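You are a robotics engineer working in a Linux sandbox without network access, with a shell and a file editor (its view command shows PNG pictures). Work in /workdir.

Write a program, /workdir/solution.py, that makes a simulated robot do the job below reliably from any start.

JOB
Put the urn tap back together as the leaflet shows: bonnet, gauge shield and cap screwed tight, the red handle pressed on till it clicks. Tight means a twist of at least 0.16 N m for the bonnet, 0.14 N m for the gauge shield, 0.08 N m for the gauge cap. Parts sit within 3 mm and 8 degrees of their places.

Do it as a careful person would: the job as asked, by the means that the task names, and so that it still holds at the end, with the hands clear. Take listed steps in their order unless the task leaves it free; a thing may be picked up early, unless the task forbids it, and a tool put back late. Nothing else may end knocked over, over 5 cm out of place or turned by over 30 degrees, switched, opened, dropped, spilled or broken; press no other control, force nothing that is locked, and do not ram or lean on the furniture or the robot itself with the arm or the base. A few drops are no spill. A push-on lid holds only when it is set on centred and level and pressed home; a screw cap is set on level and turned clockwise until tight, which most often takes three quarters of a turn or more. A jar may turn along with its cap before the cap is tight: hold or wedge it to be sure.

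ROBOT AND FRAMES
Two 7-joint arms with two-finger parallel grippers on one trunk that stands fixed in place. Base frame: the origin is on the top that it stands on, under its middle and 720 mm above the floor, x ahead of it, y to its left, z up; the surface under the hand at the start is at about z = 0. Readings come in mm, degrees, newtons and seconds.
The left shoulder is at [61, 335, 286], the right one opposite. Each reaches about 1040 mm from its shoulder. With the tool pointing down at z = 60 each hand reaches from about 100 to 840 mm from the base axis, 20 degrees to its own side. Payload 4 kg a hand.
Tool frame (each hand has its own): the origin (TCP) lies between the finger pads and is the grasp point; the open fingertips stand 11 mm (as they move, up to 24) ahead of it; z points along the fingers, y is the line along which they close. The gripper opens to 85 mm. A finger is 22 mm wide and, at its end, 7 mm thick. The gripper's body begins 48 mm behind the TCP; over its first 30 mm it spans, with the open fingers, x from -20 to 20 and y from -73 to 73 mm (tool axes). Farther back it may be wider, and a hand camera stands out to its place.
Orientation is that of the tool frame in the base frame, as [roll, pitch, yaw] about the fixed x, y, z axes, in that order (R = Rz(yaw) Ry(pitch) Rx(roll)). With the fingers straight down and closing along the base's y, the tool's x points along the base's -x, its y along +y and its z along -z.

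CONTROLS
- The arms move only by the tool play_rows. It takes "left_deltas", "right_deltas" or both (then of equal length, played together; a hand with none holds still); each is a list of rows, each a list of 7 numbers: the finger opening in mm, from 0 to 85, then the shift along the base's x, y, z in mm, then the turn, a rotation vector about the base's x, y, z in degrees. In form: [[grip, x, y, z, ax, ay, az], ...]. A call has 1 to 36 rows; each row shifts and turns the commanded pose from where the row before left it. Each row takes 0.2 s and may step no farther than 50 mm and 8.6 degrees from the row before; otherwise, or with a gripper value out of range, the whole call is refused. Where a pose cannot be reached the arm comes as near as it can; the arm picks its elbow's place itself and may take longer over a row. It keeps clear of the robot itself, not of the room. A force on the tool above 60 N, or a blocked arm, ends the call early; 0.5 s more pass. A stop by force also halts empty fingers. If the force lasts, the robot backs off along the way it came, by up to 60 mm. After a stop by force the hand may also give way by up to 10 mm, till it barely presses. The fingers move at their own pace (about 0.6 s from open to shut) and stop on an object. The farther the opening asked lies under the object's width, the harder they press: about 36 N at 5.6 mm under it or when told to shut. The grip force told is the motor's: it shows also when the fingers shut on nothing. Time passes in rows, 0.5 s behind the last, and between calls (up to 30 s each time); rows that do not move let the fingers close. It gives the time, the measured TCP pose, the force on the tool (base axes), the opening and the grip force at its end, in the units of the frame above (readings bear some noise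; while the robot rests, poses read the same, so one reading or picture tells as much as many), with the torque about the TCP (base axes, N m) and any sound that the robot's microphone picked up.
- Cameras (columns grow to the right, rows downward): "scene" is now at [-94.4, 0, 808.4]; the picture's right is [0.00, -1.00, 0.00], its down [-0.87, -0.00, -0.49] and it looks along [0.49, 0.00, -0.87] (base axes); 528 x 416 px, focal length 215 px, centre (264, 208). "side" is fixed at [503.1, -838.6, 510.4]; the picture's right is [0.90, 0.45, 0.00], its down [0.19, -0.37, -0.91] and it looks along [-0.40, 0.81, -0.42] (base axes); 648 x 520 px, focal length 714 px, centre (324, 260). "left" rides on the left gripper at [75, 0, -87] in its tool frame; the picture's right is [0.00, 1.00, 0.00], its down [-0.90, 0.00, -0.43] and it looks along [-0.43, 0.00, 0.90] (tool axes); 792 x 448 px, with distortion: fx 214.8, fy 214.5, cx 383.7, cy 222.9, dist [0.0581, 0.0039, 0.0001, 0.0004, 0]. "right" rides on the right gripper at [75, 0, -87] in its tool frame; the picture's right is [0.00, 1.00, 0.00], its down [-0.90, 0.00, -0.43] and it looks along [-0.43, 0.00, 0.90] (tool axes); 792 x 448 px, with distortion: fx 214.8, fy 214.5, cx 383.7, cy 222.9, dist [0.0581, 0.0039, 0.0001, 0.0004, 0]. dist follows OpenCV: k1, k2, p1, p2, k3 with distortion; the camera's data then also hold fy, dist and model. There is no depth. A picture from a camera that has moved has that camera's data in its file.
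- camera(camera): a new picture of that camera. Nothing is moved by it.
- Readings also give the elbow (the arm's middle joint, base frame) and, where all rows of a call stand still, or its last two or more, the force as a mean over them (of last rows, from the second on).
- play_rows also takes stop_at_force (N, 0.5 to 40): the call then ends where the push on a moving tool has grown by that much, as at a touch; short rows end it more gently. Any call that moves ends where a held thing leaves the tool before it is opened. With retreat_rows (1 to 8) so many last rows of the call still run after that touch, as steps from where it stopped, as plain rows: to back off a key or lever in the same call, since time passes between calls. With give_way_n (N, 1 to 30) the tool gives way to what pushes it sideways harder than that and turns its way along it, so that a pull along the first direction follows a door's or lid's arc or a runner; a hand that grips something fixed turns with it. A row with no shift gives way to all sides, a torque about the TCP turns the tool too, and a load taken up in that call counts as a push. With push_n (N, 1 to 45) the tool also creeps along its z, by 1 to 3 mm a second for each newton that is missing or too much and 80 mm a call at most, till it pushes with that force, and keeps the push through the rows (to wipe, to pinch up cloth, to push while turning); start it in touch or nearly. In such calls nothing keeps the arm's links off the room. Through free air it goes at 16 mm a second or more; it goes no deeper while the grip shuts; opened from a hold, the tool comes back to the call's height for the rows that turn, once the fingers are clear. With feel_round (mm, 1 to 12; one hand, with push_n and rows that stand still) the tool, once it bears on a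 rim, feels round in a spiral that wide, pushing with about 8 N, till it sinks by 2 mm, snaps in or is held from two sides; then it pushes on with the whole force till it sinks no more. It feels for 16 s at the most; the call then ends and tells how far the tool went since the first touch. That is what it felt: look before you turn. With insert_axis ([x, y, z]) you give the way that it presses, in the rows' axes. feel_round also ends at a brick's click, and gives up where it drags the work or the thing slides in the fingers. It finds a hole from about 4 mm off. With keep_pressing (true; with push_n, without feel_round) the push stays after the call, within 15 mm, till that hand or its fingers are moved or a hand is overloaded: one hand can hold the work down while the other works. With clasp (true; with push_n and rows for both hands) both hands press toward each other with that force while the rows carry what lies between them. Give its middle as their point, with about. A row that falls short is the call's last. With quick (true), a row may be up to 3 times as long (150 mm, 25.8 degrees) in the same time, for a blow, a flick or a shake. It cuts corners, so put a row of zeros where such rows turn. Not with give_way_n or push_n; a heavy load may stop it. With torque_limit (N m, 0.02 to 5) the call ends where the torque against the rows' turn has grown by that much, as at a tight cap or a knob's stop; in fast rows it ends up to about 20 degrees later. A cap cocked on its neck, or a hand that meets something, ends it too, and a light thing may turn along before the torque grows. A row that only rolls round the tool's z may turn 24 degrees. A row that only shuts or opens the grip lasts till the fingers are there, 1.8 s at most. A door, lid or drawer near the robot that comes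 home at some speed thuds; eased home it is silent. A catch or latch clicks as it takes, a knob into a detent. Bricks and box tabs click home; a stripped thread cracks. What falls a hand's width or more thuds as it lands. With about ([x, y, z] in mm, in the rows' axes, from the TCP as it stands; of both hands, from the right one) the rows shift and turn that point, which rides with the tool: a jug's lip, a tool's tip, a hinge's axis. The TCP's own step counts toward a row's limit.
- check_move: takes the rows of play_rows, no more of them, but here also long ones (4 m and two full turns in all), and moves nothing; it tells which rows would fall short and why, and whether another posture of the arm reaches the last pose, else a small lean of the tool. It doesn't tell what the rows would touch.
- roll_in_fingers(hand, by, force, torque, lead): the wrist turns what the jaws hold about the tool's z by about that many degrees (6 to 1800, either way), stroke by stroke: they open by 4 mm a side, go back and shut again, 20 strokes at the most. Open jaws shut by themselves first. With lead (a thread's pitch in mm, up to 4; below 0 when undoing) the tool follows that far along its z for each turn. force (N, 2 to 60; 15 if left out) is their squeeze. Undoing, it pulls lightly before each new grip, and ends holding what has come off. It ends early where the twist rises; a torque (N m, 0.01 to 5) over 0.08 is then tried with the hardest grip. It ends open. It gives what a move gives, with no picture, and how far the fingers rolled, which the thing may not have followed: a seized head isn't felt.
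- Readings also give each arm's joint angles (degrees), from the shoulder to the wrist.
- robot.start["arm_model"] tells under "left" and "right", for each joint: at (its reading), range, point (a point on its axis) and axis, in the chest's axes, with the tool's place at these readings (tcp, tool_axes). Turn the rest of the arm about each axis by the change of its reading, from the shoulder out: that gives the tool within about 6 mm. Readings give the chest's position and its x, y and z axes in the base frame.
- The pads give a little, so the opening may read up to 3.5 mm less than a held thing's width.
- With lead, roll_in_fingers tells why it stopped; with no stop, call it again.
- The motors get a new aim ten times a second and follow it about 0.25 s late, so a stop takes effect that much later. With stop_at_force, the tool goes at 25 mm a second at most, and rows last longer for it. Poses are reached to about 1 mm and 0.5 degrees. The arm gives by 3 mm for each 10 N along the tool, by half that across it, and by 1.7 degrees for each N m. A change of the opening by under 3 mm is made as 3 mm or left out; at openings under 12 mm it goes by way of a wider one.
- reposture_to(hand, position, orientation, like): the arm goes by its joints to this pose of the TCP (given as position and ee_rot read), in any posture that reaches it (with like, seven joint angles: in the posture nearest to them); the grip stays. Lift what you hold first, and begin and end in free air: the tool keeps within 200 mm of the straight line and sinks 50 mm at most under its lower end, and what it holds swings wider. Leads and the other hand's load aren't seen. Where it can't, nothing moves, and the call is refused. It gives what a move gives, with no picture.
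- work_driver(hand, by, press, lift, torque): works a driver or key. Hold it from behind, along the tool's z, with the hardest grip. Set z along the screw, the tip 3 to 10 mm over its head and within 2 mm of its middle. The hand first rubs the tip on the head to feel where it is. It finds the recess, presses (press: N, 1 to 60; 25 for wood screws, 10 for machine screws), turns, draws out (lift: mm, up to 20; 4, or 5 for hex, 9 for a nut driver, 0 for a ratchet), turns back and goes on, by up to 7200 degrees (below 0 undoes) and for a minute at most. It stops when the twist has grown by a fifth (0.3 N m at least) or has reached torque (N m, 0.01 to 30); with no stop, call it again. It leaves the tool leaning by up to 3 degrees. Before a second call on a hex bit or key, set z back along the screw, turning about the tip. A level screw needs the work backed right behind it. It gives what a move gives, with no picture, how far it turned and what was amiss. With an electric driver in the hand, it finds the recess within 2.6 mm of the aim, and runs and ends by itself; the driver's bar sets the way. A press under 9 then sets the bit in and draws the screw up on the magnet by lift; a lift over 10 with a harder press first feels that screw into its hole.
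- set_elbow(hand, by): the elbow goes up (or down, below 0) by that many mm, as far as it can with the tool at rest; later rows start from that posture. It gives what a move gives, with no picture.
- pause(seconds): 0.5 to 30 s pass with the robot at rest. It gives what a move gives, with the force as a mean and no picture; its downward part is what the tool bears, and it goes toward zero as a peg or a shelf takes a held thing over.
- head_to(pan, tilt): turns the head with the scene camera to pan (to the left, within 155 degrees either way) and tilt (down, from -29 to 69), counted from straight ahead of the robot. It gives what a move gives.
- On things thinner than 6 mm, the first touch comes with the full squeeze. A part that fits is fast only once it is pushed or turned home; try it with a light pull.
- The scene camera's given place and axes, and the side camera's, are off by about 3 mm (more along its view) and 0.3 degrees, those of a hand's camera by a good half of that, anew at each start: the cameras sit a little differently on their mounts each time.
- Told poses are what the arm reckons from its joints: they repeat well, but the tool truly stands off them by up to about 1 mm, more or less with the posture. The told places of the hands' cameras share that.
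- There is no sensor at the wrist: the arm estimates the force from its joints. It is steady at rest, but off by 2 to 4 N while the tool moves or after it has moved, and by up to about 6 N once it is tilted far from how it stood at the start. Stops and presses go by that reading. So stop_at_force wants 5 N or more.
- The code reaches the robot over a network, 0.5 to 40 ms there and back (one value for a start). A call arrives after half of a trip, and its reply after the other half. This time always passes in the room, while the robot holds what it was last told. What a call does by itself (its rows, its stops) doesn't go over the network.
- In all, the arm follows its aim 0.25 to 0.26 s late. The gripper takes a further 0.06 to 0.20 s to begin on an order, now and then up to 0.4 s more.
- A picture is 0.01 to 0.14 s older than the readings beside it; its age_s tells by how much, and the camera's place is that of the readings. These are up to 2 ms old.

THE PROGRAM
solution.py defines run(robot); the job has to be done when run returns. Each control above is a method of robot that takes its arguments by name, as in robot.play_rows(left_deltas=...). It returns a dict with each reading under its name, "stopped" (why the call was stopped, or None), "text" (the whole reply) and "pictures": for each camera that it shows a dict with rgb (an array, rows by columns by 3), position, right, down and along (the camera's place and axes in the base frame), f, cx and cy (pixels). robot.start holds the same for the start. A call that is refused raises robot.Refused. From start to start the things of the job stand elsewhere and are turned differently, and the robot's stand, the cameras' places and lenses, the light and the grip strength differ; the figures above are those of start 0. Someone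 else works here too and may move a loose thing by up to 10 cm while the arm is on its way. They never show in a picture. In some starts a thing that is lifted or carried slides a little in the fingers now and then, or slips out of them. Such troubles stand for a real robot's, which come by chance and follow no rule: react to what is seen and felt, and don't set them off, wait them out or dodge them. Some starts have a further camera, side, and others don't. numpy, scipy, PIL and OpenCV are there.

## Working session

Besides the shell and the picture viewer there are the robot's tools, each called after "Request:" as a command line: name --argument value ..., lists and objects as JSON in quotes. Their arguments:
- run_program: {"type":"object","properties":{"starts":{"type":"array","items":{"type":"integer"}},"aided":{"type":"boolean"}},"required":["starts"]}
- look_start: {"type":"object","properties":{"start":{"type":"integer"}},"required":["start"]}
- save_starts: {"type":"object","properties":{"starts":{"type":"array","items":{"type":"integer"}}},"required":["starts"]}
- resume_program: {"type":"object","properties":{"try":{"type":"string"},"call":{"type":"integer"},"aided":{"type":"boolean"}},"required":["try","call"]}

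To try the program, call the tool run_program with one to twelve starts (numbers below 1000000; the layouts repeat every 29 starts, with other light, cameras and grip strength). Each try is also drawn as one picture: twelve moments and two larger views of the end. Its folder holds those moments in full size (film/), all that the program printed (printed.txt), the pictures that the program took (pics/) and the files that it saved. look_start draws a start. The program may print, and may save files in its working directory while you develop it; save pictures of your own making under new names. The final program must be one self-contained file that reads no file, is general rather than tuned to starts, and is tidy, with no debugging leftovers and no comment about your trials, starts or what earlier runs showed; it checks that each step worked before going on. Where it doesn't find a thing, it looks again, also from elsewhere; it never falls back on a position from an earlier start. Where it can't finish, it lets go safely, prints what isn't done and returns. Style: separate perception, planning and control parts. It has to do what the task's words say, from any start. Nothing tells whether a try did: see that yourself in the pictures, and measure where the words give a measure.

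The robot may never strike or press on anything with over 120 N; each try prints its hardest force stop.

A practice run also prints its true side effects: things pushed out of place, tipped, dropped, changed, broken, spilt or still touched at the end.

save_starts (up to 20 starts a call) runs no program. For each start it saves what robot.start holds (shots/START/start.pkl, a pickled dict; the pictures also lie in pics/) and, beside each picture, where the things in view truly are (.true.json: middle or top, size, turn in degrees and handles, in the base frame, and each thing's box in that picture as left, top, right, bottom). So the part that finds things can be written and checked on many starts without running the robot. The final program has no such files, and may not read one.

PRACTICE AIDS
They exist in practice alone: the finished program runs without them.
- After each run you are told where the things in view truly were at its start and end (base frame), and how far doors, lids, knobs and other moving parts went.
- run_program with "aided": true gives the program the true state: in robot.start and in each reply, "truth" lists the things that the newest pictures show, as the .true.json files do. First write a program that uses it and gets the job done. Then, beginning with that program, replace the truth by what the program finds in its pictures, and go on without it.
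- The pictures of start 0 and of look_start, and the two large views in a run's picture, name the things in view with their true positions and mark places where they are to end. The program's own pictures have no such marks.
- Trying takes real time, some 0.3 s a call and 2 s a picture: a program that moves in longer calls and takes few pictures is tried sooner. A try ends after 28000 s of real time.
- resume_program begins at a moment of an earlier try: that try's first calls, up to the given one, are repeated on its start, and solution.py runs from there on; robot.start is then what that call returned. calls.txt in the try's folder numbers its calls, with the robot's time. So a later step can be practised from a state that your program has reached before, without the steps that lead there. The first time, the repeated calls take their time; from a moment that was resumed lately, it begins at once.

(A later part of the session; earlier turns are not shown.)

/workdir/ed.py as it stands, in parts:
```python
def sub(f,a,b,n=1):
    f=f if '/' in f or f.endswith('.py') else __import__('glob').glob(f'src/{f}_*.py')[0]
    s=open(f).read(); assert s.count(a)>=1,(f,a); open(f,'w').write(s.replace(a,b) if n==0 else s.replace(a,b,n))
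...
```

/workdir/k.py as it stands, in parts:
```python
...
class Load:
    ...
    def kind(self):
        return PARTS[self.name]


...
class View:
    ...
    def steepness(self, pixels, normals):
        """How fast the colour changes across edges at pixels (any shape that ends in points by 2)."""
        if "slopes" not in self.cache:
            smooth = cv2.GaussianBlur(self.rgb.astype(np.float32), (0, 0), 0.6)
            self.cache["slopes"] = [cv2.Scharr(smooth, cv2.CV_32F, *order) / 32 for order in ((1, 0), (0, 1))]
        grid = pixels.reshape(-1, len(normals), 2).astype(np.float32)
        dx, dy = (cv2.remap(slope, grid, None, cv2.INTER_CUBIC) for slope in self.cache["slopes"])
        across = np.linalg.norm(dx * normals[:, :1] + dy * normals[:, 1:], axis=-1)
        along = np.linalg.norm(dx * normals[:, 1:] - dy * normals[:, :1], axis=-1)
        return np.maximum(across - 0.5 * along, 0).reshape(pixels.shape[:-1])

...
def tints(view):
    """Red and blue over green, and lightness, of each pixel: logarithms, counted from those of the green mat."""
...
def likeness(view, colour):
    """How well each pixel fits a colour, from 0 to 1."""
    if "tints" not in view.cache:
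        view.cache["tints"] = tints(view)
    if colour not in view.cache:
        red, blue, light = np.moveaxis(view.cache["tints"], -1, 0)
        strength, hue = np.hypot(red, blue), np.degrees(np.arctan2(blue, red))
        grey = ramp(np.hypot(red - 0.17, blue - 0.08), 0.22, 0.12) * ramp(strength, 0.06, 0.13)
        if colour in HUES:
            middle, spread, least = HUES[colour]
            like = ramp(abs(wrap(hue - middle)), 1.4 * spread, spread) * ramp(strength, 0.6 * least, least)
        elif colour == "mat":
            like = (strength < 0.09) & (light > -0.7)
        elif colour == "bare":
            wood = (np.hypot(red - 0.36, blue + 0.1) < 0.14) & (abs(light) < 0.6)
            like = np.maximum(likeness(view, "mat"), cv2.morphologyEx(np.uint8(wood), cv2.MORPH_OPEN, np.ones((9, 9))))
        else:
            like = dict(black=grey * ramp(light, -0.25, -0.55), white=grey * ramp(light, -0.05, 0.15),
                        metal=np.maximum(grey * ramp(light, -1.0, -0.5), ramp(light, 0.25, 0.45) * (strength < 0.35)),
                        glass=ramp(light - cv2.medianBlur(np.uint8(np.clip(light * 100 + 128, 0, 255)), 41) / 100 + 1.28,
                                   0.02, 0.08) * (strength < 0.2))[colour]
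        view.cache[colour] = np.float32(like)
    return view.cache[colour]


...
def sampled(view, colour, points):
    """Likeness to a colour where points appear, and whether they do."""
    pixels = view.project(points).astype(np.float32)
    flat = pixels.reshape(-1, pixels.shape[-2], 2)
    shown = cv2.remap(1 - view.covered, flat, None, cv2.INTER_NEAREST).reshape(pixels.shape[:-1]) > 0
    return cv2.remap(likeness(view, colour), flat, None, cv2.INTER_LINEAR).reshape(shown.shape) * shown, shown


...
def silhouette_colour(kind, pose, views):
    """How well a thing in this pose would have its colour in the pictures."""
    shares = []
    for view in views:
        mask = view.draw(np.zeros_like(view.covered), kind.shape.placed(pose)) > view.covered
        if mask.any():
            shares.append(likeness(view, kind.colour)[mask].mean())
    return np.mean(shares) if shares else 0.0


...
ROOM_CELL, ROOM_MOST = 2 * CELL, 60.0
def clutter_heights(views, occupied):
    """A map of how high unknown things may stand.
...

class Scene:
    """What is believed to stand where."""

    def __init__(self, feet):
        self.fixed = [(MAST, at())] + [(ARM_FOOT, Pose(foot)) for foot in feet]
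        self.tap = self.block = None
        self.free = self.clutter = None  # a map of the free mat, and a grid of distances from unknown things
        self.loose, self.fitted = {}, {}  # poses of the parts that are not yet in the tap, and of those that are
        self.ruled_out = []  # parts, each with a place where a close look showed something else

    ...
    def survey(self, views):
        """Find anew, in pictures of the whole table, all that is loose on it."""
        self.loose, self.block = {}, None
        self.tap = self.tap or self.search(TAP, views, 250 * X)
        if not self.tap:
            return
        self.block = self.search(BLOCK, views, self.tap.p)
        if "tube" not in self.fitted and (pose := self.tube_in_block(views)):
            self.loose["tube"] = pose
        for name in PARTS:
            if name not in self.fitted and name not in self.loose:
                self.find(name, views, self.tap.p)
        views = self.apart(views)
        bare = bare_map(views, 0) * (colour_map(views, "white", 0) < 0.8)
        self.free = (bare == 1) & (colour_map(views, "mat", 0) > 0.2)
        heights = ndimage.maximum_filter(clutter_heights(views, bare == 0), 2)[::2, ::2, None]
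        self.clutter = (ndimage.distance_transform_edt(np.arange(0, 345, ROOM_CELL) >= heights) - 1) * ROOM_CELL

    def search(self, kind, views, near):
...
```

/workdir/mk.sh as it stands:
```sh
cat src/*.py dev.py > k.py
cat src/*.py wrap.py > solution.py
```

```bash
cd /workdir && cat wrap.py rec.py ed.py tr.sh mkres.py pre2.py t66.py dev.py; ls runs | tail -5; df -h . | tail -1
```

```text
# ---------------- development wrapper (not part of the final program)
import pickle as _pk, time as _tm, traceback as _tb, threading as _th
np.set_printoptions(precision=1, suppress=True, linewidth=220)
_LONG = dict(cup='seat cup', stem='valve stem', spring='valve spring', bonnet='bonnet', handle='tap handle', seal='gauge seal',
             tube='sight tube', shield='gauge shield', cap='gauge cap')
_D = SimpleNamespace(out=None, pics=[], events=[], truth={}, n=0, t=0.0, depth=0, start=None)


def _say(*a):
    print('%3d %6.1f' % (_D.n, _D.t), *a, file=_D.out, flush=True)


class _Proxy:
    def __init__(s, robot):
        s._r, s.start, s.Refused = robot, robot.start, robot.Refused

    def __getattr__(s, name):
        def call(**k):
            _D.n += 1
            try:
                r = getattr(s._r, name)(**k)
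            except s.Refused as e:
                _say('REFUSED', name, str(e)[:200])
                raise
            for t in r.get('truth') or []:
                _D.truth[t['name']] = dict(t, n=_D.n)
            if name == 'check_move':
                if 'every row is in reach' not in r['text']:
                    _say('check_move NO', r['text'][:160].replace('\n', ' '))
                return r
            _D.t = r.get('t', _D.t)
            if name == 'camera':
                p = dict(r['pictures'][k['camera']])
                r['pictures'][k['camera']]['rgb'] = rgb = np.asarray(p['rgb'], np.uint8)
                p['rgb'] = cv2.imencode('.png', rgb)[1]
                _D.pics.append(dict(p, n=_D.n, key=rgb[::50, ::50].tobytes(), truth=r.get('truth')))
                _say('PIC', len(_D.pics) - 1, k['camera'])
                return r
            h = k.get('hand') or ('left' if 'left_deltas' in k else 'right')
            rows = k.get(h + '_deltas')
            if 'short' in r['text'] or 'reach' in r['text']: _say('TEXT', r['text'][r['text'].find('head pan'):][:400].replace('\n', ' '))
            o = {a: b for a, b in k.items() if not a.endswith('_deltas') and a not in ('hand', 'like', 'position', 'orientation')}
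            f = lambda a: np.array(r[h + a])
            _say(h[0], name[:4], (len(rows), np.sum(rows, 0)[1:4]) if rows else '', o or '', '->', f('_position'), 'F', f('_wrist_force'),
                 'w', r[h + '_width'], r[h + '_grasp_force'], 'q', np.round(f('_joint angles')).astype(int).tolist(), (r['stopped'] or '')[:90],
                 r.get('heard') or '', r.get('fingers rolled', ''))
            return r
        return call


def _pack(x):
    if isinstance(x, View):
        key = x.rgb[::50, ::50].tobytes()
        return ('view', next((i for i, p in enumerate(_D.pics) if p['key'] == key), -1), x.pose.p, x.pose.R, cv2.imencode('.png', x.covered)[1])
    if isinstance(x, Pose): return ('pose', x.p, x.R)
    if isinstance(x, Load): return ('load', x.name, _pack(x.pose))
    if isinstance(x, Step): return ('step', x.part)
    if isinstance(x, Kind): return ('kind', x.label)
    if isinstance(x, Match): return ('match', _pack(x.pose), x.score, x.colour)
    if isinstance(x, (list, tuple)): return [_pack(a) for a in x]
    if isinstance(x, dict): return {a: _pack(b) for a, b in x.items()}
    return x


def _desc(name, pose):
    if not pose: return 'none'
    k = PARTS[name]; t = _D.truth.get(_LONG[name])
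    s = '%s tilt %.0f yaw %.0f' % (pose.apply(k.middle), angle_between(pose.axis, Z), yaw_of(pose))
    return s + (' TRUE %s tilt %s (n%d)' % (t['centre'], t['tilt'], t['n']) if t else '')


def _trace(cls, name, report):
    inner = getattr(cls, name)
    def outer(self, *a, **k):
        state = _pack({f: getattr(self, f) for f in ('tap', 'block', 'loose', 'fitted', 'ruled_out')})
        args, t = _pack(a), _tm.process_time()
        _D.depth += 1
        try:
            r = inner(self, *a, **k)
        finally:
            _D.depth -= 1
        if not _D.depth:
            _D.events.append(dict(what=name, n=_D.n, state=state, args=args, result=_pack(r), truth=dict(_D.truth)))
            if name == 'survey' and self.clutter is not None:
                _D.events[-1]['maps'] = (self.free, self.clutter.astype(np.float16))
            _say('E%d' % (len(_D.events) - 1), name.upper(), '%.1fs' % (_tm.process_time() - t), report(self, r, *a))
        return r
    setattr(cls, name, outer)


_trace(Scene, 'survey', lambda s, r, *a: 'tap %s block %s\n' % (s.tap and (s.tap.p, round(yaw_of(s.tap), 1)), s.block and s.block.p)
       + '\n'.join('      %s %s' % (n, _desc(n, s.loose.get(n))) for n in PARTS if n not in s.fitted))
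_trace(Scene, 'sight', lambda s, r, n, *a: n + ' ' + _desc(n, s.loose.get(n)))
_trace(Scene, 'sight_load', lambda s, r, load, v, tool, *a: '%s slid %s %.2f %.2f held %s ax %s | %s' % (load.name, r, s.dbg[0].score, s.dbg[1].score, load.pose.p, load.pose.axis * 57.3, _desc(load.name, tool @ load.pose)))
_trace(Scene, 'sight_target', lambda s, r, *a: 'meets %s rests %s tap %s' % (*r, s.tap.p))
for _n in ('sight_fitted',):
    if hasattr(Scene, _n):
        _trace(Scene, _n, lambda s, r, step, *a: '%s %s | %s' % (step.part, r, _desc(step.part, s.fitted.get(step.part) or s.loose.get(step.part))))
_mit = Scene.match_in_tap
def _mit2(s, n, g, *a):
    o = _mit(s, n, g, *a); r = s.dbg; _say('MATCH score %.2f col %.2f off %s | %s' % (r.score, r.colour, r.pose.p - g.p, _desc(n, r.pose))); return o
Scene.match_in_tap = _mit2


def _mark(name, report=lambda *a: ''):
    inner = getattr(Assembler, name)
    def outer(self, *a, **k):
        _say('>>', name, report(*a, **k))
        try:
            return inner(self, *a, **k)
        except Trouble as e:
            _say('!! TROUBLE in', name, e)
            raise
    setattr(Assembler, name, outer)


_mark('assemble', lambda step, *a: '=================== ' + step.part)
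_mark('take', lambda n, p: '%s cost %.1f lean %.0f' % (p.hand, p.cost, angle_between(p.poses[3].axis, -Z)))
for _n in ('take_back', 'set_down', 'lower', 'inspect', 'recover', 'survey'):
    _mark(_n, lambda *a, **k: '')
_run = run


def run(robot):
    _D.out = open('trace.txt', 'w')
    for t in robot.start.get('truth') or []:
        _D.truth[t['name']] = dict(t, n=0)
    try:
        _run(_Proxy(robot))
    except BaseException:
        _say(_tb.format_exc())
        print(_tb.format_exc()[-600:])
    finally:
        print('calls', _D.n, 't', _D.t, 'cpu %.0f' % _tm.process_time())
        _pk.dump(dict(pics=_D.pics, events=_D.events, start={k: v for k, v in robot.start.items() if k != 'pictures'}), open('rec.pkl', 'wb'))
from k import *
class Rec:
    def __init__(s,run,start=None):
        d=glob.glob(f'runs/{int(run):03d}_start{"*" if start is None else start}')[0]; s.dir=d
        s.__dict__.update(pickle.load(open(d+'/rec.pkl','rb')))
        if 'arm_model' not in s.start: s.start=pickle.load(open(glob.glob('runs/034_start'+d.split('start')[1])[0]+'/rec.pkl','rb'))['start']
        st=s.start; chest=Pose(np.array(st["chest position"],float),Rotation.from_matrix(np.array(st["chest axes"],float).T).as_matrix())
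        s.A={h:ArmModel(st['arm_model'][h],chest) for h in HANDS}; s.views={}
    def pic(s,i):
        p=dict(s.pics[i]); p['rgb']=cv2.imdecode(p['rgb'],1); return p
    def un(s,x):
        if isinstance(x,tuple):
            if x[0]=='view':
                if x[1] not in s.views: s.views[x[1]]=View(s.pic(x[1]))
                v=copy(s.views[x[1]]); v.pose=Pose(x[2],x[3]); v.covered=cv2.imdecode(x[4],0); v.index=x[1]; return v
            if x[0]=='pose': return Pose(x[1],x[2])
            if x[0]=='load': return Load(x[1],s.un(x[2]))
            if x[0]=='step': return step_of(x[1])
            if x[0]=='kind': return next(k for k in [TAP,BLOCK,*PARTS.values()] if k.label==x[1])
            if x[0]=='match': return Match(s.un(x[1]),x[2],0,x[3])
        if isinstance(x,list): return [s.un(a) for a in x]
        if isinstance(x,dict): return {a:s.un(b) for a,b in x.items()}
        return x
    def event(s,i):
        e=s.events[i]; sc=Scene([s.A[h].foot for h in HANDS]); sc.__dict__.update(s.un(e['state']))
        for o in s.events[:i+1]:
            if 'maps' in o: sc.free,sc.clutter=o['maps'][0],o['maps'][1].astype(float)
        return sc,s.un(e['args']),e
def edgepts(shape,pose,v):
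    p,_=shape.edges(pose.local(v.pose.p)); return pose.apply(p)
def truepose(name,e):
    t=e['truth'].get(PARTS[name].label); return t and np.array(t['centre'])
def sub(f,a,b,n=1):
    f=f if '/' in f or f.endswith('.py') else __import__('glob').glob(f'src/{f}_*.py')[0]
    s=open(f).read(); assert s.count(a)>=1,(f,a); open(f,'w').write(s.replace(a,b) if n==0 else s.replace(a,b,n))
def between(f,a,b,new):
    """replace from the start of a up to (not including) b; b None = end of file"""
    f=__import__('glob').glob(f'src/{f}_*.py')[0]
    s=open(f).read(); i=s.index(a); j=s.index(b,i) if b else len(s); open(f,'w').write(s[:i]+new+s[j:])
#!/bin/sh
# tr.sh run start : events only
f=$(ls -d runs/$(printf %03d $1)_start${2:-*})/trace.txt
grep -E "TROUBLE|SIGHT|MATCH|>>|REFUSED|check_move|roll|stopped|thud|snap|push_n|SURVEY" $f | cut -c1-${3:-190}
# mkres.py RUN START CALL prelude.py : solution.py for resume_program; prelude defines go(job, robot)
from rec import *
import base64,zlib,subprocess
run,s,call=map(int,sys.argv[1:4]); R=Rec(run,s)
ev=[i for i,e in enumerate(R.events) if e['n']<=call]; e=R.events[ev[-1]+1 if ev[-1]+1<len(R.events) else ev[-1]]
mounts={}
for i,x in enumerate(R.events):
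    if x['what']=='sight_load':
        _,v,tool,_=R.un(x['args']); h=R.pics[v.index].get('hand') or None
        # which hand: the trace names it
        h=[l.split()[4] for l in open(R.dir+'/trace.txt') if ' PIC %d '%v.index in l][0]
        m=tool.inverse()@v.pose; mounts[h]=(m.p,m.R)
for h in HANDS: mounts.setdefault(h,list(mounts.values())[0])
keep={k:R.start[k] for k in('arm_model','chest position','chest axes')}
blob=base64.b64encode(zlib.compress(pickle.dumps(dict(start=keep,mounts=mounts,state=e['state'])))).decode()
subprocess.run('sh mk.sh',shell=True)
open('solution.py','a').write('''
import base64,zlib
_S=_pk.loads(zlib.decompress(base64.b64decode(%r)))
def _un(x):
    if isinstance(x,tuple) and x[0]=='pose': return Pose(x[1],x[2])
    if isinstance(x,dict): return {a:_un(b) for a,b in x.items()}
    return x
camera_mount=lambda picture,tool: Pose(*_S['mounts'][picture])
def _run(robot):
    robot.start={**robot.start,**_S['start'],'pictures':{h:h for h in HANDS}}
    job=Assembler(robot)
    for f in('tap','block','loose','fitted'): setattr(job.scene,f,_un(_S['state'][f]))
    go(job,robot)
'''%blob+open(sys.argv[4]).read())
def go(job,robot):
    global TRIES_A_STEP
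    TRIES_A_STEP=4
    arm=job.arms['right']; arm.asked_opening=10; job.arm=arm
    arm.move(arm.aim.at_height(260)); arm.move(arm.aim.shifted([90,-130,0])); arm.move(arm.aim.at_height(120)); arm.creep(-19.5*Z); place=arm.pose.p.copy(); arm.let_go(28); arm.move(arm.aim.shifted(60*Z))
    del job.scene.fitted['seal']; job.scene.loose={}
    job.survey('cap'); job.scene.loose.pop('seal',None)
    print('tube found', job.scene.loose.get('tube') and job.scene.loose['tube'].p, place)
    job.scene.loose['tube']=PARTS['tube'].resting(0,place)
    step=step_of('seal'); print('inspect',job.inspect(step),'seal' in job.scene.loose)
    for st in STEPS[5:]:
        ok=job.carry_out(st); print(st.part,ok)
        if not ok: break
    job.withdraw(STEPS[-1])
from rec import *
import resource,tracemalloc
rss=lambda: resource.getrusage(resource.RUSAGE_SELF).ru_maxrss/1024
print('import',rss())
R=Rec(39,5); R.pics=R.pics[:8]; R.events=R.events[:1]
e=R.events[0]; sc=Scene([R.A[h].foot for h in HANDS]); views,=R.un(e['args']); print('loaded',rss())
tracemalloc.start()
t=time.process_time(); sc.survey(views); print('survey',rss(),time.process_time()-t,np.array(tracemalloc.get_traced_memory())/1e6)
print({n:p.p.round(1).tolist() for n,p in sc.loose.items()})
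def size(x): return sum(size(a) for a in x) if isinstance(x,(list,tuple)) else x.nbytes
print([round(sum(size(a) for a in v.cache.values())/1e6) for v in views], sc.clutter.nbytes/1e6)
del views; R.views={}
P=Planner(sc,R.A); tracemalloc.reset_peak()
for n in ('handle','shield'):
    p=next(P.fetches(n,list(HANDS))); print(n,np.array(tracemalloc.get_traced_memory())/1e6,rss())
import pickle,glob,json,sys,time
from sheet import sheet
np.set_printoptions(precision=2,suppress=True,linewidth=200)
def tri(obs):
    A=np.zeros((3,3));b=np.zeros(3)
    for v,px in obs:
        d=v.rays([px])[0];M=np.eye(3)-np.outer(d,d);A+=M;b+=M@v.pose.p
    p=np.linalg.solve(A,b)
    return p,[np.linalg.norm(v.project(p)-px).round(1) for v,px in obs]
def loadpic(f):
    d=json.load(open(f[:-4]+'.json')); d['rgb']=cv2.imread(f)[:,:,::-1].copy(); return d
def toolpose(r,h): return Pose(np.array(r[h+'_position'],float), Rotation.from_euler('xyz',r[h+'_ee_rot'],degrees=True).as_matrix())
def zoom(v,centre,half=50,k=5,pts=(),gain=1.0,cols=((0,0,255),(255,0,0),(0,255,255),(255,0,255))):
    c=np.round(v.project(np.array(centre,float)) if len(centre)==3 else centre).astype(int)
    hx,hy=(half,half) if np.isscalar(half) else half
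    M=np.array([[k,0,(hx-c[0])*k],[0,k,(hy-c[1])*k]],float)
    im=cv2.warpAffine(cv2.convertScaleAbs(v.rgb[:,:,::-1],alpha=gain),M,(int(2*hx*k),int(2*hy*k)),flags=cv2.INTER_CUBIC)
    for P,col in zip(pts,cols):
        P=np.asarray(P,float)
        if len(P)==0: continue
        for u in (v.project(P) if P.shape[-1]==3 else P).reshape(-1,2):
            u=M@[*u,1]
            if abs(u).max()<5000: cv2.circle(im,(int(u[0]*8),int(u[1]*8)),8,col,-1,cv2.LINE_AA,3)
    return im
def circ(c,r,n=60,R=np.eye(3)):
    a=np.linspace(0,2*np.pi,n,endpoint=False); return np.array(c)+r*np.stack([np.cos(a),np.sin(a),0*a],1)@R.T
def seg(a,b,n=20): return np.linspace(np.array(a,float),np.array(b,float),n)
def boxpts(lo,hi,n=15):
    c=np.array([[x,y,z] for x in (lo[0],hi[0]) for y in (lo[1],hi[1]) for z in (lo[2],hi[2])],float)
    return np.vstack([seg(c[i],c[j],n) for i in range(8) for j in range(i) if bin(i^j).count('1')==1])
from scipy.optimize import least_squares
MOUNT={'left':Pose(np.array([74.5,0.2,-86.7]),Rotation.from_matrix(np.array([[0,1,0],[-.903,0,-.43],[-.43,0,.903]]).T).as_matrix())}
def delta(v): return Pose(np.array(v[:3],float),Rotation.from_rotvec(np.radians(v[3:6])).as_matrix())
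def paramfit(build,x0,views,prior=None,reaches=(5,3,2,1.5,1.5,1.2),verbose=True):
    """build(x,k,eye=None)->(shape,pose,campose); numeric fit with fixed sample topology per round"""
    x=np.array(x0,float)
    def raw(x,k):
        sh,pose,cp=build(x,k); eye=pose.local(cp.p)
        S=[]
        for piece,pp in sh.drawn:
            S.append(rawedges(piece,pp.local(eye),pp))
        p,t=joined(S); return sh,pose,cp,eye,p,t
    for reach in reaches:
        data=[]
        for k,v in enumerate(views):
            sh,pose,cp,eye,p,t=raw(x,k); v.pose=cp
            keep=~sh.hides(p,eye)&v.sees(v.project(pose.apply(p)))
            u,n=v.normals(pose.apply(p[keep]),t[keep]@pose.R.T)
            o,w=v.nearest_edges(u,n,reach); data.append((keep,u+o[:,None]*n,n,np.sqrt(w/(1+(o/max(reach/3,0.35))**2))))
        def res(y):
            R=[]
            for k,v in enumerate(views):
                sh,pose,cp,eye,p,t=raw(y,k); v.pose=cp; keep,u,n,w=data[k]
                R.append(w*((v.project(pose.apply(p[keep]))-u)*n).sum(1))
            if prior is not None: R.append((y-x0)/np.array(prior)*0.8)
            return np.concatenate(R)
        r=least_squares(res,x,max_nfev=3,method='trf',x_scale='jac'); x=r.x
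        res(x)
    if verbose: print('median res',np.median(abs(r.fun)))
    return x,data
def rawedges(piece,eye,pp):
    def ls(a,b,n): 
        return a+(np.arange(n)[:,None]+.5)/n*(b-a),np.tile(unit(b-a),(n,1))
    if isinstance(piece,Block):
        S=[ls(piece.corners[i],piece.corners[i|b],24) for i in range(8) for b in (1,2,4) if not i&b]
    else:
        a=np.linspace(0,2*np.pi,48,endpoint=False)
        S=[(np.column_stack([r*np.cos(a),r*np.sin(a),h+0*a]),np.column_stack([-np.sin(a),np.cos(a),0*a])) for h,r in piece.rings]
        for (h0,r0),(h1,r1) in zip(piece.outline,piece.outline[1:]):
            if piece.sides and h1-h0>0.01:
                c=(r0+(r1-r0)/(h1-h0)*(eye[2]-h0))/max(np.hypot(*eye[:2]),1e-6)
                for s in (-1,1):
                    out=heading(bearing(eye)+s*np.degrees(np.arccos(np.clip(c,-1,1))))
                    k=1 if abs(c)<1 else 0.5
                    S.append(ls(k*r0*out+h0*Z,k*r1*out+h1*Z,12))
    p,t=joined(S); return pp.apply(p),t@pp.R.T
039_start4
039_start5
039_start7
039_start8
039_start9
/dev/vda        252G  5.1G   77G   7% /
```

```bash
cd /workdir && cat > fix1.py <<'EOF'
from ed import *
sub('d','''            self.cache["slopes"] = [cv2.Scharr(smooth, cv2.CV_32F, *order) / 32 for order in ((1, 0), (0, 1))]''',
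'''            self.cache["slopes"] = [np.int16(4 * cv2.Scharr(smooth, cv2.CV_32F, *order)) for order in ((1, 0), (0, 1))]''')
sub('d','''cv2.remap(slope, grid, None, cv2.INTER_CUBIC) for slope''','''cv2.remap(slope, grid, None, cv2.INTER_CUBIC) / 128 for slope''')
sub('f','''    """How well each pixel fits a colour, from 0 to 1."""
    if "tints" not in view.cache:
        view.cache["tints"] = tints(view)
    if colour not in view.cache:
        red, blue, light = np.moveaxis(view.cache["tints"], -1, 0)''','''    """How well each pixel fits a colour, from 0 to 255."""
    if "tints" not in view.cache:
        view.cache["tints"] = np.float16(tints(view))
    if colour not in view.cache:
        red, blue, light = np.moveaxis(np.float32(view.cache["tints"]), -1, 0)''')
sub('f','''like = np.maximum(likeness(view, "mat"), cv2''','''like = np.maximum(likeness(view, "mat") > 0, cv2''')
sub('f','''view.cache[colour] = np.float32(like)''','''view.cache[colour] = np.uint8(255 * np.float32(like))''')
sub('f','''    """Likeness to a colour where points appear, and whether they do."""''','''    """Likeness to a colour (0 to 1) where points appear, and whether they do."""''')
sub('f','''cv2.INTER_LINEAR).reshape(shown.shape) * shown, shown''','''cv2.INTER_LINEAR).reshape(shown.shape) / 255 * shown, shown''')
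sub('g','''shares.append(likeness(view, kind.colour)[mask].mean())''','''shares.append(likeness(view, kind.colour)[mask].mean() / 255)''')
sub('g','''        heights = ndimage.maximum_filter(clutter_heights(views, bare == 0), 2)[::2, ::2, None]
        self.clutter = (ndimage.distance_transform_edt(np.arange(0, 345, ROOM_CELL) >= heights) - 1) * ROOM_CELL
''','''        self.clutter = distance_grid(ndimage.maximum_filter(clutter_heights(views, bare == 0), 2)[::2, ::2])
''')
sub('g','''class Scene:
''','''def distance_grid(heights):
    """For each cell of the room, its distance from what a map of heights shows; exact up to ROOM_MOST."""
    level = np.dstack([cv2.distanceTransform(np.uint8(z >= heights), cv2.DIST_L2, cv2.DIST_MASK_PRECISE)
                       for z in np.arange(0, 345, ROOM_CELL)]).clip(0, 99)
    grid = level.copy()
    for up in range(1, int(ROOM_MOST / ROOM_CELL) + 2):
        np.minimum(grid[..., up:], np.hypot(level[..., :-up], up), out=grid[..., up:])
    return (grid - 1) * ROOM_CELL


class Scene:
''')
EOF
python t66.py; python fix1.py && sh mk.sh && python t66.py
```

```text
import 96.81640625
loaded 142.2109375
survey 530.3828125 18.550240247999998 [250.53 373.66]
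{'tube': [255.4, 156.3, 4.1], 'bonnet': [152.3, 155.0, -0.3], 'cap': [338.5, -247.1, 0.0], 'cup': [86.4, 4.9, -0.4], 'handle': [87.0, 226.1, 12.1], 'seal': [139.7, 55.3, -0.2], 'stem': [292.2, 305.4, 0.1], 'shield': [161.7, 314.4, 16.4], 'spring': [130.8, -142.1, 0.2]}
[28, 28, 28, 28, 28, 28, 28, 28] 23.078016
handle [23.46 24.72] 530.3828125
shield [23.48 24.78] 530.3828125
import 97.33203125
loaded 142.703125
survey 278.6328125 18.604126978 [ 94.23 133.7 ]
{'tube': [255.4, 156.3, 4.1], 'bonnet': [152.3, 155.0, -0.3], 'cap': [338.5, -247.1, 0.0], 'cup': [86.4, 4.9, -0.4], 'handle': [87.0, 226.1, 12.1], 'seal': [139.7, 55.3, -0.2], 'stem': [292.2, 305.4, 0.1], 'shield': [161.7, 314.4, 16.4], 'spring': [130.8, -142.1, 0.2]}
[10, 10, 10, 10, 10, 10, 10, 10] 11.539008
handle [11.93 13.13] 279.0078125
shield [11.95 13.19] 279.0078125
```

```bash
cd /workdir && for s in 13 24; do echo == $s; awk '/=== handle/{p=1} /=== seal/{p=0} p' runs/039_start$s/trace.txt | grep -E "SIGHT_LOAD|SIGHT_TARGET|TROUBLE in ass|snap|>> take|MATCH" | cut -c1-230 | head -60; done
```

```text
== 13
236  445.4 >> take left cost 11.0 lean 20
242  452.4 >> take left cost 8.6 lean 42
248  459.6 >> take left cost 10.8 lean 20
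254  466.4 >> take left cost 8.7 lean 42
260  473.5 >> take left cost 10.9 lean 20
266  480.1 >> take left cost 8.6 lean 42
272  487.1 >> take left cost 10.9 lean 20
273  487.1 !! TROUBLE in assemble it could not be got into a good grip
282  502.4 MATCH score 0.31 col 0.00 off [ 0.3 -5.3 13.7] | [231.  -17.  144.2] tilt 1 yaw -88 TRUE [100.0, -85.0, 9.0] tilt 99 (n282)
293  526.3 MATCH score 0.32 col 0.00 off [ 3.9 -4.2 16.7] | [234.1 -15.6 147.2] tilt 1 yaw -91 TRUE [100.0, -85.0, 9.0] tilt 99 (n293)
333  594.1 >> take left cost 10.9 lean 20
339  601.2 >> take left cost 8.6 lean 42
345  608.2 >> take left cost 10.8 lean 20
351  614.9 >> take left cost 8.7 lean 42
357  621.9 >> take left cost 10.8 lean 20
366  631.3 E49 SIGHT_LOAD 1.2s handle slid False 0.56 0.64 held [ 4.2 -0.  18.3] ax [-56.1  -0.  -11.4] | [116.1 -85.7  55. ] tilt 99 yaw -4 TRUE [115.0, -86.0, 55.0] tilt 99 (n366)
371  637.0 E50 SIGHT_LOAD 1.2s handle slid False 0.65 0.77 held [ 4.2 -0.  18.3] ax [-56.1  -0.  -11.4] | [  -9.9 -169.2   42.6] tilt 99 yaw 26 TRUE [-11.0, -169.0, 43.0] tilt 99 (n371)
378  647.2 >> take left cost 4.5 lean 50
387  656.4 E53 SIGHT_LOAD 1.2s handle slid False 0.67 0.67 held [ 8.4 -0.  29.8] ax [-42.8   0.  -38.1] | [  20.2 -154.1   41.6] tilt 99 yaw 26 TRUE [20.0, -154.0, 42.0] tilt 99 (n387)
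391  663.9 E54 SIGHT_LOAD 1.2s handle slid False 0.52 0.66 held [ 8.4 -0.  29.8] ax [-42.8   0.  -38.1] | [ -10.2 -170.2   58.9] tilt 1 yaw -94 TRUE [-10.0, -170.0, 59.0] tilt 1 (n391)
400  676.9 >> take left cost 1.0 lean 0
413  693.0 E57 SIGHT_LOAD 1.2s handle slid False 0.71 0.64 held [-0.1  0.  43.8] ax [  0.4   0.  -57.3] | [230.6  63.9 169.8] tilt 0 yaw -91 TRUE [230.0, 63.0, 170.0] tilt 0 (n413)
415  696.1 E58 SIGHT_LOAD 1.2s handle slid False 0.61 0.58 held [-0.1  0.  43.8] ax [  0.4   0.  -57.3] | [230.4 -11.7 170. ] tilt 0 yaw -91 TRUE [230.0, -12.0, 170.0] tilt 0 (n415)
415  696.1 E59 SIGHT_TARGET 0.2s meets [229.8 -11.3 117.3] rests [229.8 -11.3 108.3] tap [230.5 -10.8  -0.7]
433  711.6 E60 SIGHT_LOAD 1.2s handle slid False 0.77 0.70 held [-0.1  0.  43.8] ax [  0.4   0.  -57.3] | [229.9 -11.4 133. ] tilt 0 yaw -91 TRUE [230.0, -12.0, 133.0] tilt 0 (n433)
452  738.4 !! TROUBLE in assemble it does not click
454  739.7 E61 SIGHT_LOAD 1.2s handle slid False 0.67 0.64 held [-0.1  0.  43.8] ax [  0.4   0.  -57.3] | [229.5 -11.5 156.7] tilt 0 yaw -91 TRUE [229.0, -12.0, 159.0] tilt 1 (n454)
459  748.6 E62 SIGHT_LOAD 1.2s handle slid False 0.87 0.49 held [-0.1  0.  43.8] ax [  0.4   0.  -57.3] | [170.2 100.4  58.3] tilt 0 yaw 59 TRUE [170.0, 101.0, 60.0] tilt 1 (n459)
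472  781.4 >> take right cost 0.4 lean 0
485  796.3 E65 SIGHT_LOAD 1.2s handle slid False 0.60 0.64 held [ 0.5 -0.  44.7] ax [ -0.1   0.  -57.3] | [229.4 -85.8 170.3] tilt 0 yaw 89 TRUE [229.0, -86.0, 170.0] tilt 0 (n485)
487  799.5 E66 SIGHT_LOAD 1.2s handle slid False 0.76 0.66 held [ 0.5 -0.  44.7] ax [ -0.1   0.  -57.3] | [230.8 -11.6 170.4] tilt 0 yaw 89 TRUE [231.0, -11.0, 170.0] tilt 0 (n487)
487  799.5 E67 SIGHT_TARGET 0.2s meets [230.8 -12.  117.9] rests [230.8 -12.  108.9] tap [230.6 -12.   -0.1]
498  809.8 E68 SIGHT_LOAD 1.2s handle slid False 0.86 0.75 held [ 0.5 -0.  44.7] ax [ -0.1   0.  -57.3] | [230.7 -12.  133.7] tilt 0 yaw 89 TRUE [231.0, -12.0, 134.0] tilt 0 (n498)
507  822.7 r play (4, array([ 0. ,  0. , -1.5]))  -> [230.8 -11.  150. ] F [-2.3 -3.9 22. ] w 9.9 29.9 q [22, 31, -57, 114, 33, 52, -6]  snap 
515  829.6 MATCH score 0.73 col 0.98 off [ 0.3  0.  -0.3] | [230.8 -11.9 130.3] tilt 0 yaw -92 TRUE [230.0, -11.0, 132.0] tilt 0 (n515)
== 24
363  577.8 >> take right cost 8.1 lean 42
372  587.6 E52 SIGHT_LOAD 1.2s handle slid False 0.84 0.74 held [ 6.8  0.  32.3] ax [-48.8   0.  -30. ] | [306.4 459.6  46.4] tilt 98 yaw -74 TRUE [306.0, 459.0, 46.0] tilt 99 (n372)
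386  587.6 !! TROUBLE in assemble there is no place to put it down
388  594.7 E53 SIGHT_LOAD 1.2s handle slid False 0.77 0.77 held [ 6.8  0.  32.3] ax [-48.8   0.  -30. ] | [305.6 429.2  80.1] tilt 98 yaw -74 TRUE [305.0, 429.0, 80.0] tilt 99 (n388)
411  608.7 E54 SIGHT_LOAD 1.2s handle slid False 0.63 0.71 held [ 6.8  0.  32.3] ax [-48.8   0.  -30. ] | [139.9 -80.2  81.7] tilt 0 yaw -44 TRUE [140.0, -80.0, 82.0] tilt 2 (n411)
420  624.7 >> take right cost 1.5 lean 0
429  650.0 >> take left cost 10.2 lean 10
438  659.6 E58 SIGHT_LOAD 1.2s handle slid True 0.23 0.51 held [ 4.3 -0.1 11.9] ax [-56.1  -0.1 -11.9] | [174.1 -39.2  66.6] tilt 88 yaw 57 TRUE [176.0, -37.0, 59.0] tilt 89 (n438)
442  665.0 E59 SIGHT_LOAD 1.2s handle slid False 0.56 0.55 held [ 4.3 -0.1 11.9] ax [-56.1  -0.1 -11.9] | [ 139.9 -110.    49.1] tilt 99 yaw 57 TRUE [141.0, -109.0, 41.0] tilt 100 (n442)
454  696.9 >> take right cost 4.4 lean 40
457  699.1 >> take right cost 4.4 lean 40
461  702.4 >> take right cost 4.3 lean 50
469  728.0 >> take left cost 8.6 lean 0
477  751.6 >> take right cost 4.3 lean 40
478  751.6 !! TROUBLE in assemble it could not be got into a good grip
487  762.2 MATCH score 0.26 col 0.00 off [ 1.6 -5.4 12.5] | [160.8 194.3 143.4] tilt 2 yaw -92 TRUE [142.0, -108.0, 10.0] tilt 89 (n487)
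527  832.4 >> take right cost 4.4 lean 40
536  841.8 E69 SIGHT_LOAD 1.3s handle slid False 0.23 0.41 held [-10.2  -0.   28. ] ax [ 49.   -0.  -29.8] | [162.3 -87.4  46.2] tilt 99 yaw 49 TRUE [161.0, -87.0, 49.0] tilt 89 (n536)
543  852.3 E70 SIGHT_LOAD 1.2s handle slid False 0.24 0.41 held [-10.2  -0.   28. ] ax [ 49.   -0.  -29.8] | [-100.3  159.8   59.4] tilt 0 yaw -102 TRUE [-98.0, 158.0, 59.0] tilt 11 (n543)
553  870.7 >> take right cost 3.8 lean 1
558  876.6 >> take right cost 1.4 lean 0
571  892.1 E74 SIGHT_LOAD 1.2s handle slid False 0.57 0.39 held [-0.  -0.  43.5] ax [ -0.1  -0.  -57.3] | [158.7 124.6 170.4] tilt 0 yaw -91 TRUE [159.0, 125.0, 171.0] tilt 0 (n571)
573  895.3 E75 SIGHT_LOAD 1.2s handle slid False 0.80 0.70 held [-0.  -0.  43.5] ax [ -0.1  -0.  -57.3] | [159.9 199.2 169.7] tilt 0 yaw -91 TRUE [160.0, 200.0, 171.0] tilt 0 (n573)
573  895.3 E76 SIGHT_TARGET 0.2s meets [159.9 200.5 117.8] rests [159.9 200.5 108.8] tap [159.7 200.4  -0.2]
584  905.8 E77 SIGHT_LOAD 1.1s handle slid False 0.83 0.71 held [-0.  -0.  43.5] ax [ -0.1  -0.  -57.3] | [160.2 200.8 133.7] tilt 0 yaw -91 TRUE [160.0, 201.0, 135.0] tilt 0 (n584)
603  933.0 !! TROUBLE in assemble it does not click
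605  934.4 E78 SIGHT_LOAD 1.2s handle slid False 0.70 0.65 held [-0.  -0.  43.5] ax [ -0.1  -0.  -57.3] | [160.2 200.2 157.3] tilt 0 yaw -91 TRUE [160.0, 201.0, 159.0] tilt 1 (n605)
610  942.1 E79 SIGHT_LOAD 1.2s handle slid False 0.71 0.71 held [-0.  -0.  43.5] ax [ -0.1  -0.  -57.3] | [ 50.3 159.6  58.8] tilt 0 yaw -61 TRUE [50.0, 160.0, 60.0] tilt 1 (n610)
617  951.1 >> take right cost 1.0 lean 0
630  965.2 E82 SIGHT_LOAD 1.2s handle slid False 0.57 0.53 held [ 0.7  0.  43.7] ax [ -0.1   0.  -57.3] | [158.8 124.7 169.6] tilt 0 yaw -91 TRUE [159.0, 125.0, 170.0] tilt 0 (n630)
632  968.4 E83 SIGHT_LOAD 1.2s handle slid False 0.79 0.79 held [ 0.7  0.  43.7] ax [ -0.1   0.  -57.3] | [159.6 199.9 169.7] tilt 0 yaw -91 TRUE [160.0, 200.0, 170.0] tilt 0 (n632)
632  968.4 E84 SIGHT_TARGET 0.2s meets [159.8 200.8 117.8] rests [159.8 200.8 108.8] tap [159.5 200.1  -0.2]
643  979.0 E85 SIGHT_LOAD 1.2s handle slid False 0.80 0.87 held [ 0.7  0.  43.7] ax [ -0.1   0.  -57.3] | [159.6 200.9 133.6] tilt 0 yaw -91 TRUE [160.0, 201.0, 134.0] tilt 0 (n643)
662 1006.3 !! TROUBLE in assemble it does not click
664 1007.6 E86 SIGHT_LOAD 1.2s handle slid False 0.71 0.72 held [ 0.7  0.  43.7] ax [ -0.1   0.  -57.3] | [159.7 201.  156.8] tilt 0 yaw -91 TRUE [160.0, 201.0, 158.0] tilt 1 (n664)
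669 1015.0 E87 SIGHT_LOAD 1.2s handle slid False 0.76 0.65 held [ 0.7  0.  43.7] ax [ -0.1   0.  -57.3] | [ 50.1 159.6  58.6] tilt 0 yaw -61 TRUE [50.0, 160.0, 60.0] tilt 1 (n669)
676 1024.1 >> take right cost 1.0 lean 0
689 1038.3 E90 SIGHT_LOAD 1.1s handle slid False 0.65 0.51 held [-0.1  0.  43.5] ax [  0.1  -0.  -57.3] | [158.8 124.6 169.7] tilt 0 yaw -91 TRUE [159.0, 125.0, 170.0] tilt 0 (n689)
691 1041.3 E91 SIGHT_LOAD 1.1s handle slid False 0.83 0.77 held [-0.1  0.  43.5] ax [  0.1  -0.  -57.3] | [159.3 199.7 169.5] tilt 0 yaw -91 TRUE [159.0, 201.0, 170.0] tilt 0 (n691)
691 1041.3 E92 SIGHT_TARGET 0.2s meets [159.5 201.2 117.8] rests [159.5 201.2 108.8] tap [159.7 200.4  -0.2]
701 1051.0 E93 SIGHT_LOAD 1.1s handle slid False 0.79 0.72 held [-0.1  0.  43.5] ax [  0.1  -0.  -57.3] | [159.5 202.5 142.5] tilt 0 yaw -91 TRUE [159.0, 204.0, 143.0] tilt 0 (n701)
706 1056.4 E94 SIGHT_LOAD 1.1s handle slid False 0.56 0.60 held [-0.1  0.  43.5] ax [  0.1  -0.  -57.3] | [159.  125.1 170.2] tilt 0 yaw -91 TRUE [159.0, 126.0, 171.0] tilt 0 (n706)
708 1059.4 E95 SIGHT_LOAD 1.1s handle slid False 0.83 0.85 held [-0.1  0.  43.5] ax [  0.1  -0.  -57.3] | [159.7 200.2 169.9] tilt 0 yaw -91 TRUE [160.0, 201.0, 170.0] tilt 0 (n708)
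708 1059.4 E96 SIGHT_TARGET 0.2s meets [159.4 201.2 118. ] rests [159.4 201.2 109. ] tap [159.6 200.2   0. ]
726 1075.4 E97 SIGHT_LOAD 1.2s handle slid False 0.85 0.72 held [-0.1  0.  43.5] ax [  0.1  -0.  -57.3] | [159.4 200.7 132.2] tilt 0 yaw -91 TRUE [160.0, 202.0, 133.0] tilt 0 (n726)
745 1102.6 !! TROUBLE in assemble it does not click
747 1103.9 E98 SIGHT_LOAD 1.1s handle slid False 0.75 0.68 held [-0.1  0.  43.5] ax [  0.1  -0.  -57.3] | [159.2 200.9 157.5] tilt 0 yaw -91 TRUE [159.0, 202.0, 159.0] tilt 2 (n747)
752 1111.3 E99 SIGHT_LOAD 1.2s handle slid False 0.69 0.64 held [-0.1  0.  43.5] ax [  0.1  -0.  -57.3] | [ 49.6 159.6  58.7] tilt 0 yaw -61 TRUE [49.0, 160.0, 60.0] tilt 2 (n752)
759 1120.2 >> take right cost 1.0 lean 0
772 1134.6 E102 SIGHT_LOAD 1.1s handle slid False 0.54 0.48 held [-0.2  0.  44.1] ax [  0.1   0.  -57.3] | [158.6 124.6 170.4] tilt 0 yaw -90 TRUE [159.0, 125.0, 171.0] tilt 0 (n772)
774 1137.7 E103 SIGHT_LOAD 1.2s handle slid False 0.73 0.75 held [-0.2  0.  44.1] ax [  0.1   0.  -57.3] | [159.5 199.5 170.1] tilt 0 yaw -90 TRUE [159.0, 200.0, 171.0] tilt 0 (n774)
774 1137.7 E104 SIGHT_TARGET 0.2s meets [159.5 201.2 117.4] rests [159.5 201.2 108.4] tap [159.5 200.3  -0.6]
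792 1153.6 E105 SIGHT_LOAD 1.2s handle slid False 0.80 0.80 held [-0.2  0.  44.1] ax [  0.1   0.  -57.3] | [159.4 200.1 132.9] tilt 0 yaw -90 TRUE [160.0, 200.0, 133.0] tilt 0 (n792)
811 1180.8 !! TROUBLE in assemble it does not click
813 1182.1 E106 SIGHT_LOAD 1.2s handle slid False 0.76 0.79 held [-0.2  0.  44.1] ax [  0.1   0.  -57.3] | [159.8 199.8 156.9] tilt 0 yaw -90 TRUE [160.0, 200.0, 158.0] tilt 1 (n813)
818 1189.6 E107 SIGHT_LOAD 1.2s handle slid False 0.74 0.63 held [-0.2  0.  44.1] ax [  0.1   0.  -57.3] | [ 49.7 160.1  59.1] tilt 0 yaw -61 TRUE [50.0, 160.0, 60.0] tilt 1 (n818)
825 1198.5 >> take right cost 1.0 lean 0
838 1212.5 E110 SIGHT_LOAD 1.2s handle slid False 0.62 0.55 held [-0.   0.  43.7] ax [  0.1  -0.  -57.3] | [158.6 125.2 169.7] tilt 0 yaw -90 TRUE [159.0, 126.0, 170.0] tilt 0 (n838)
840 1215.6 E111 SIGHT_LOAD 1.2s handle slid False 0.78 0.42 held [-0.   0.  43.7] ax [  0.1  -0.  -57.3] | [159.4 200.4 169.6] tilt 0 yaw -90 TRUE [159.0, 201.0, 170.0] tilt 0 (n840)
840 1215.6 E112 SIGHT_TARGET 0.2s meets [159.4 201.2 117.6] rests [159.4 201.2 108.6] tap [159.5 200.4  -0.4]
```

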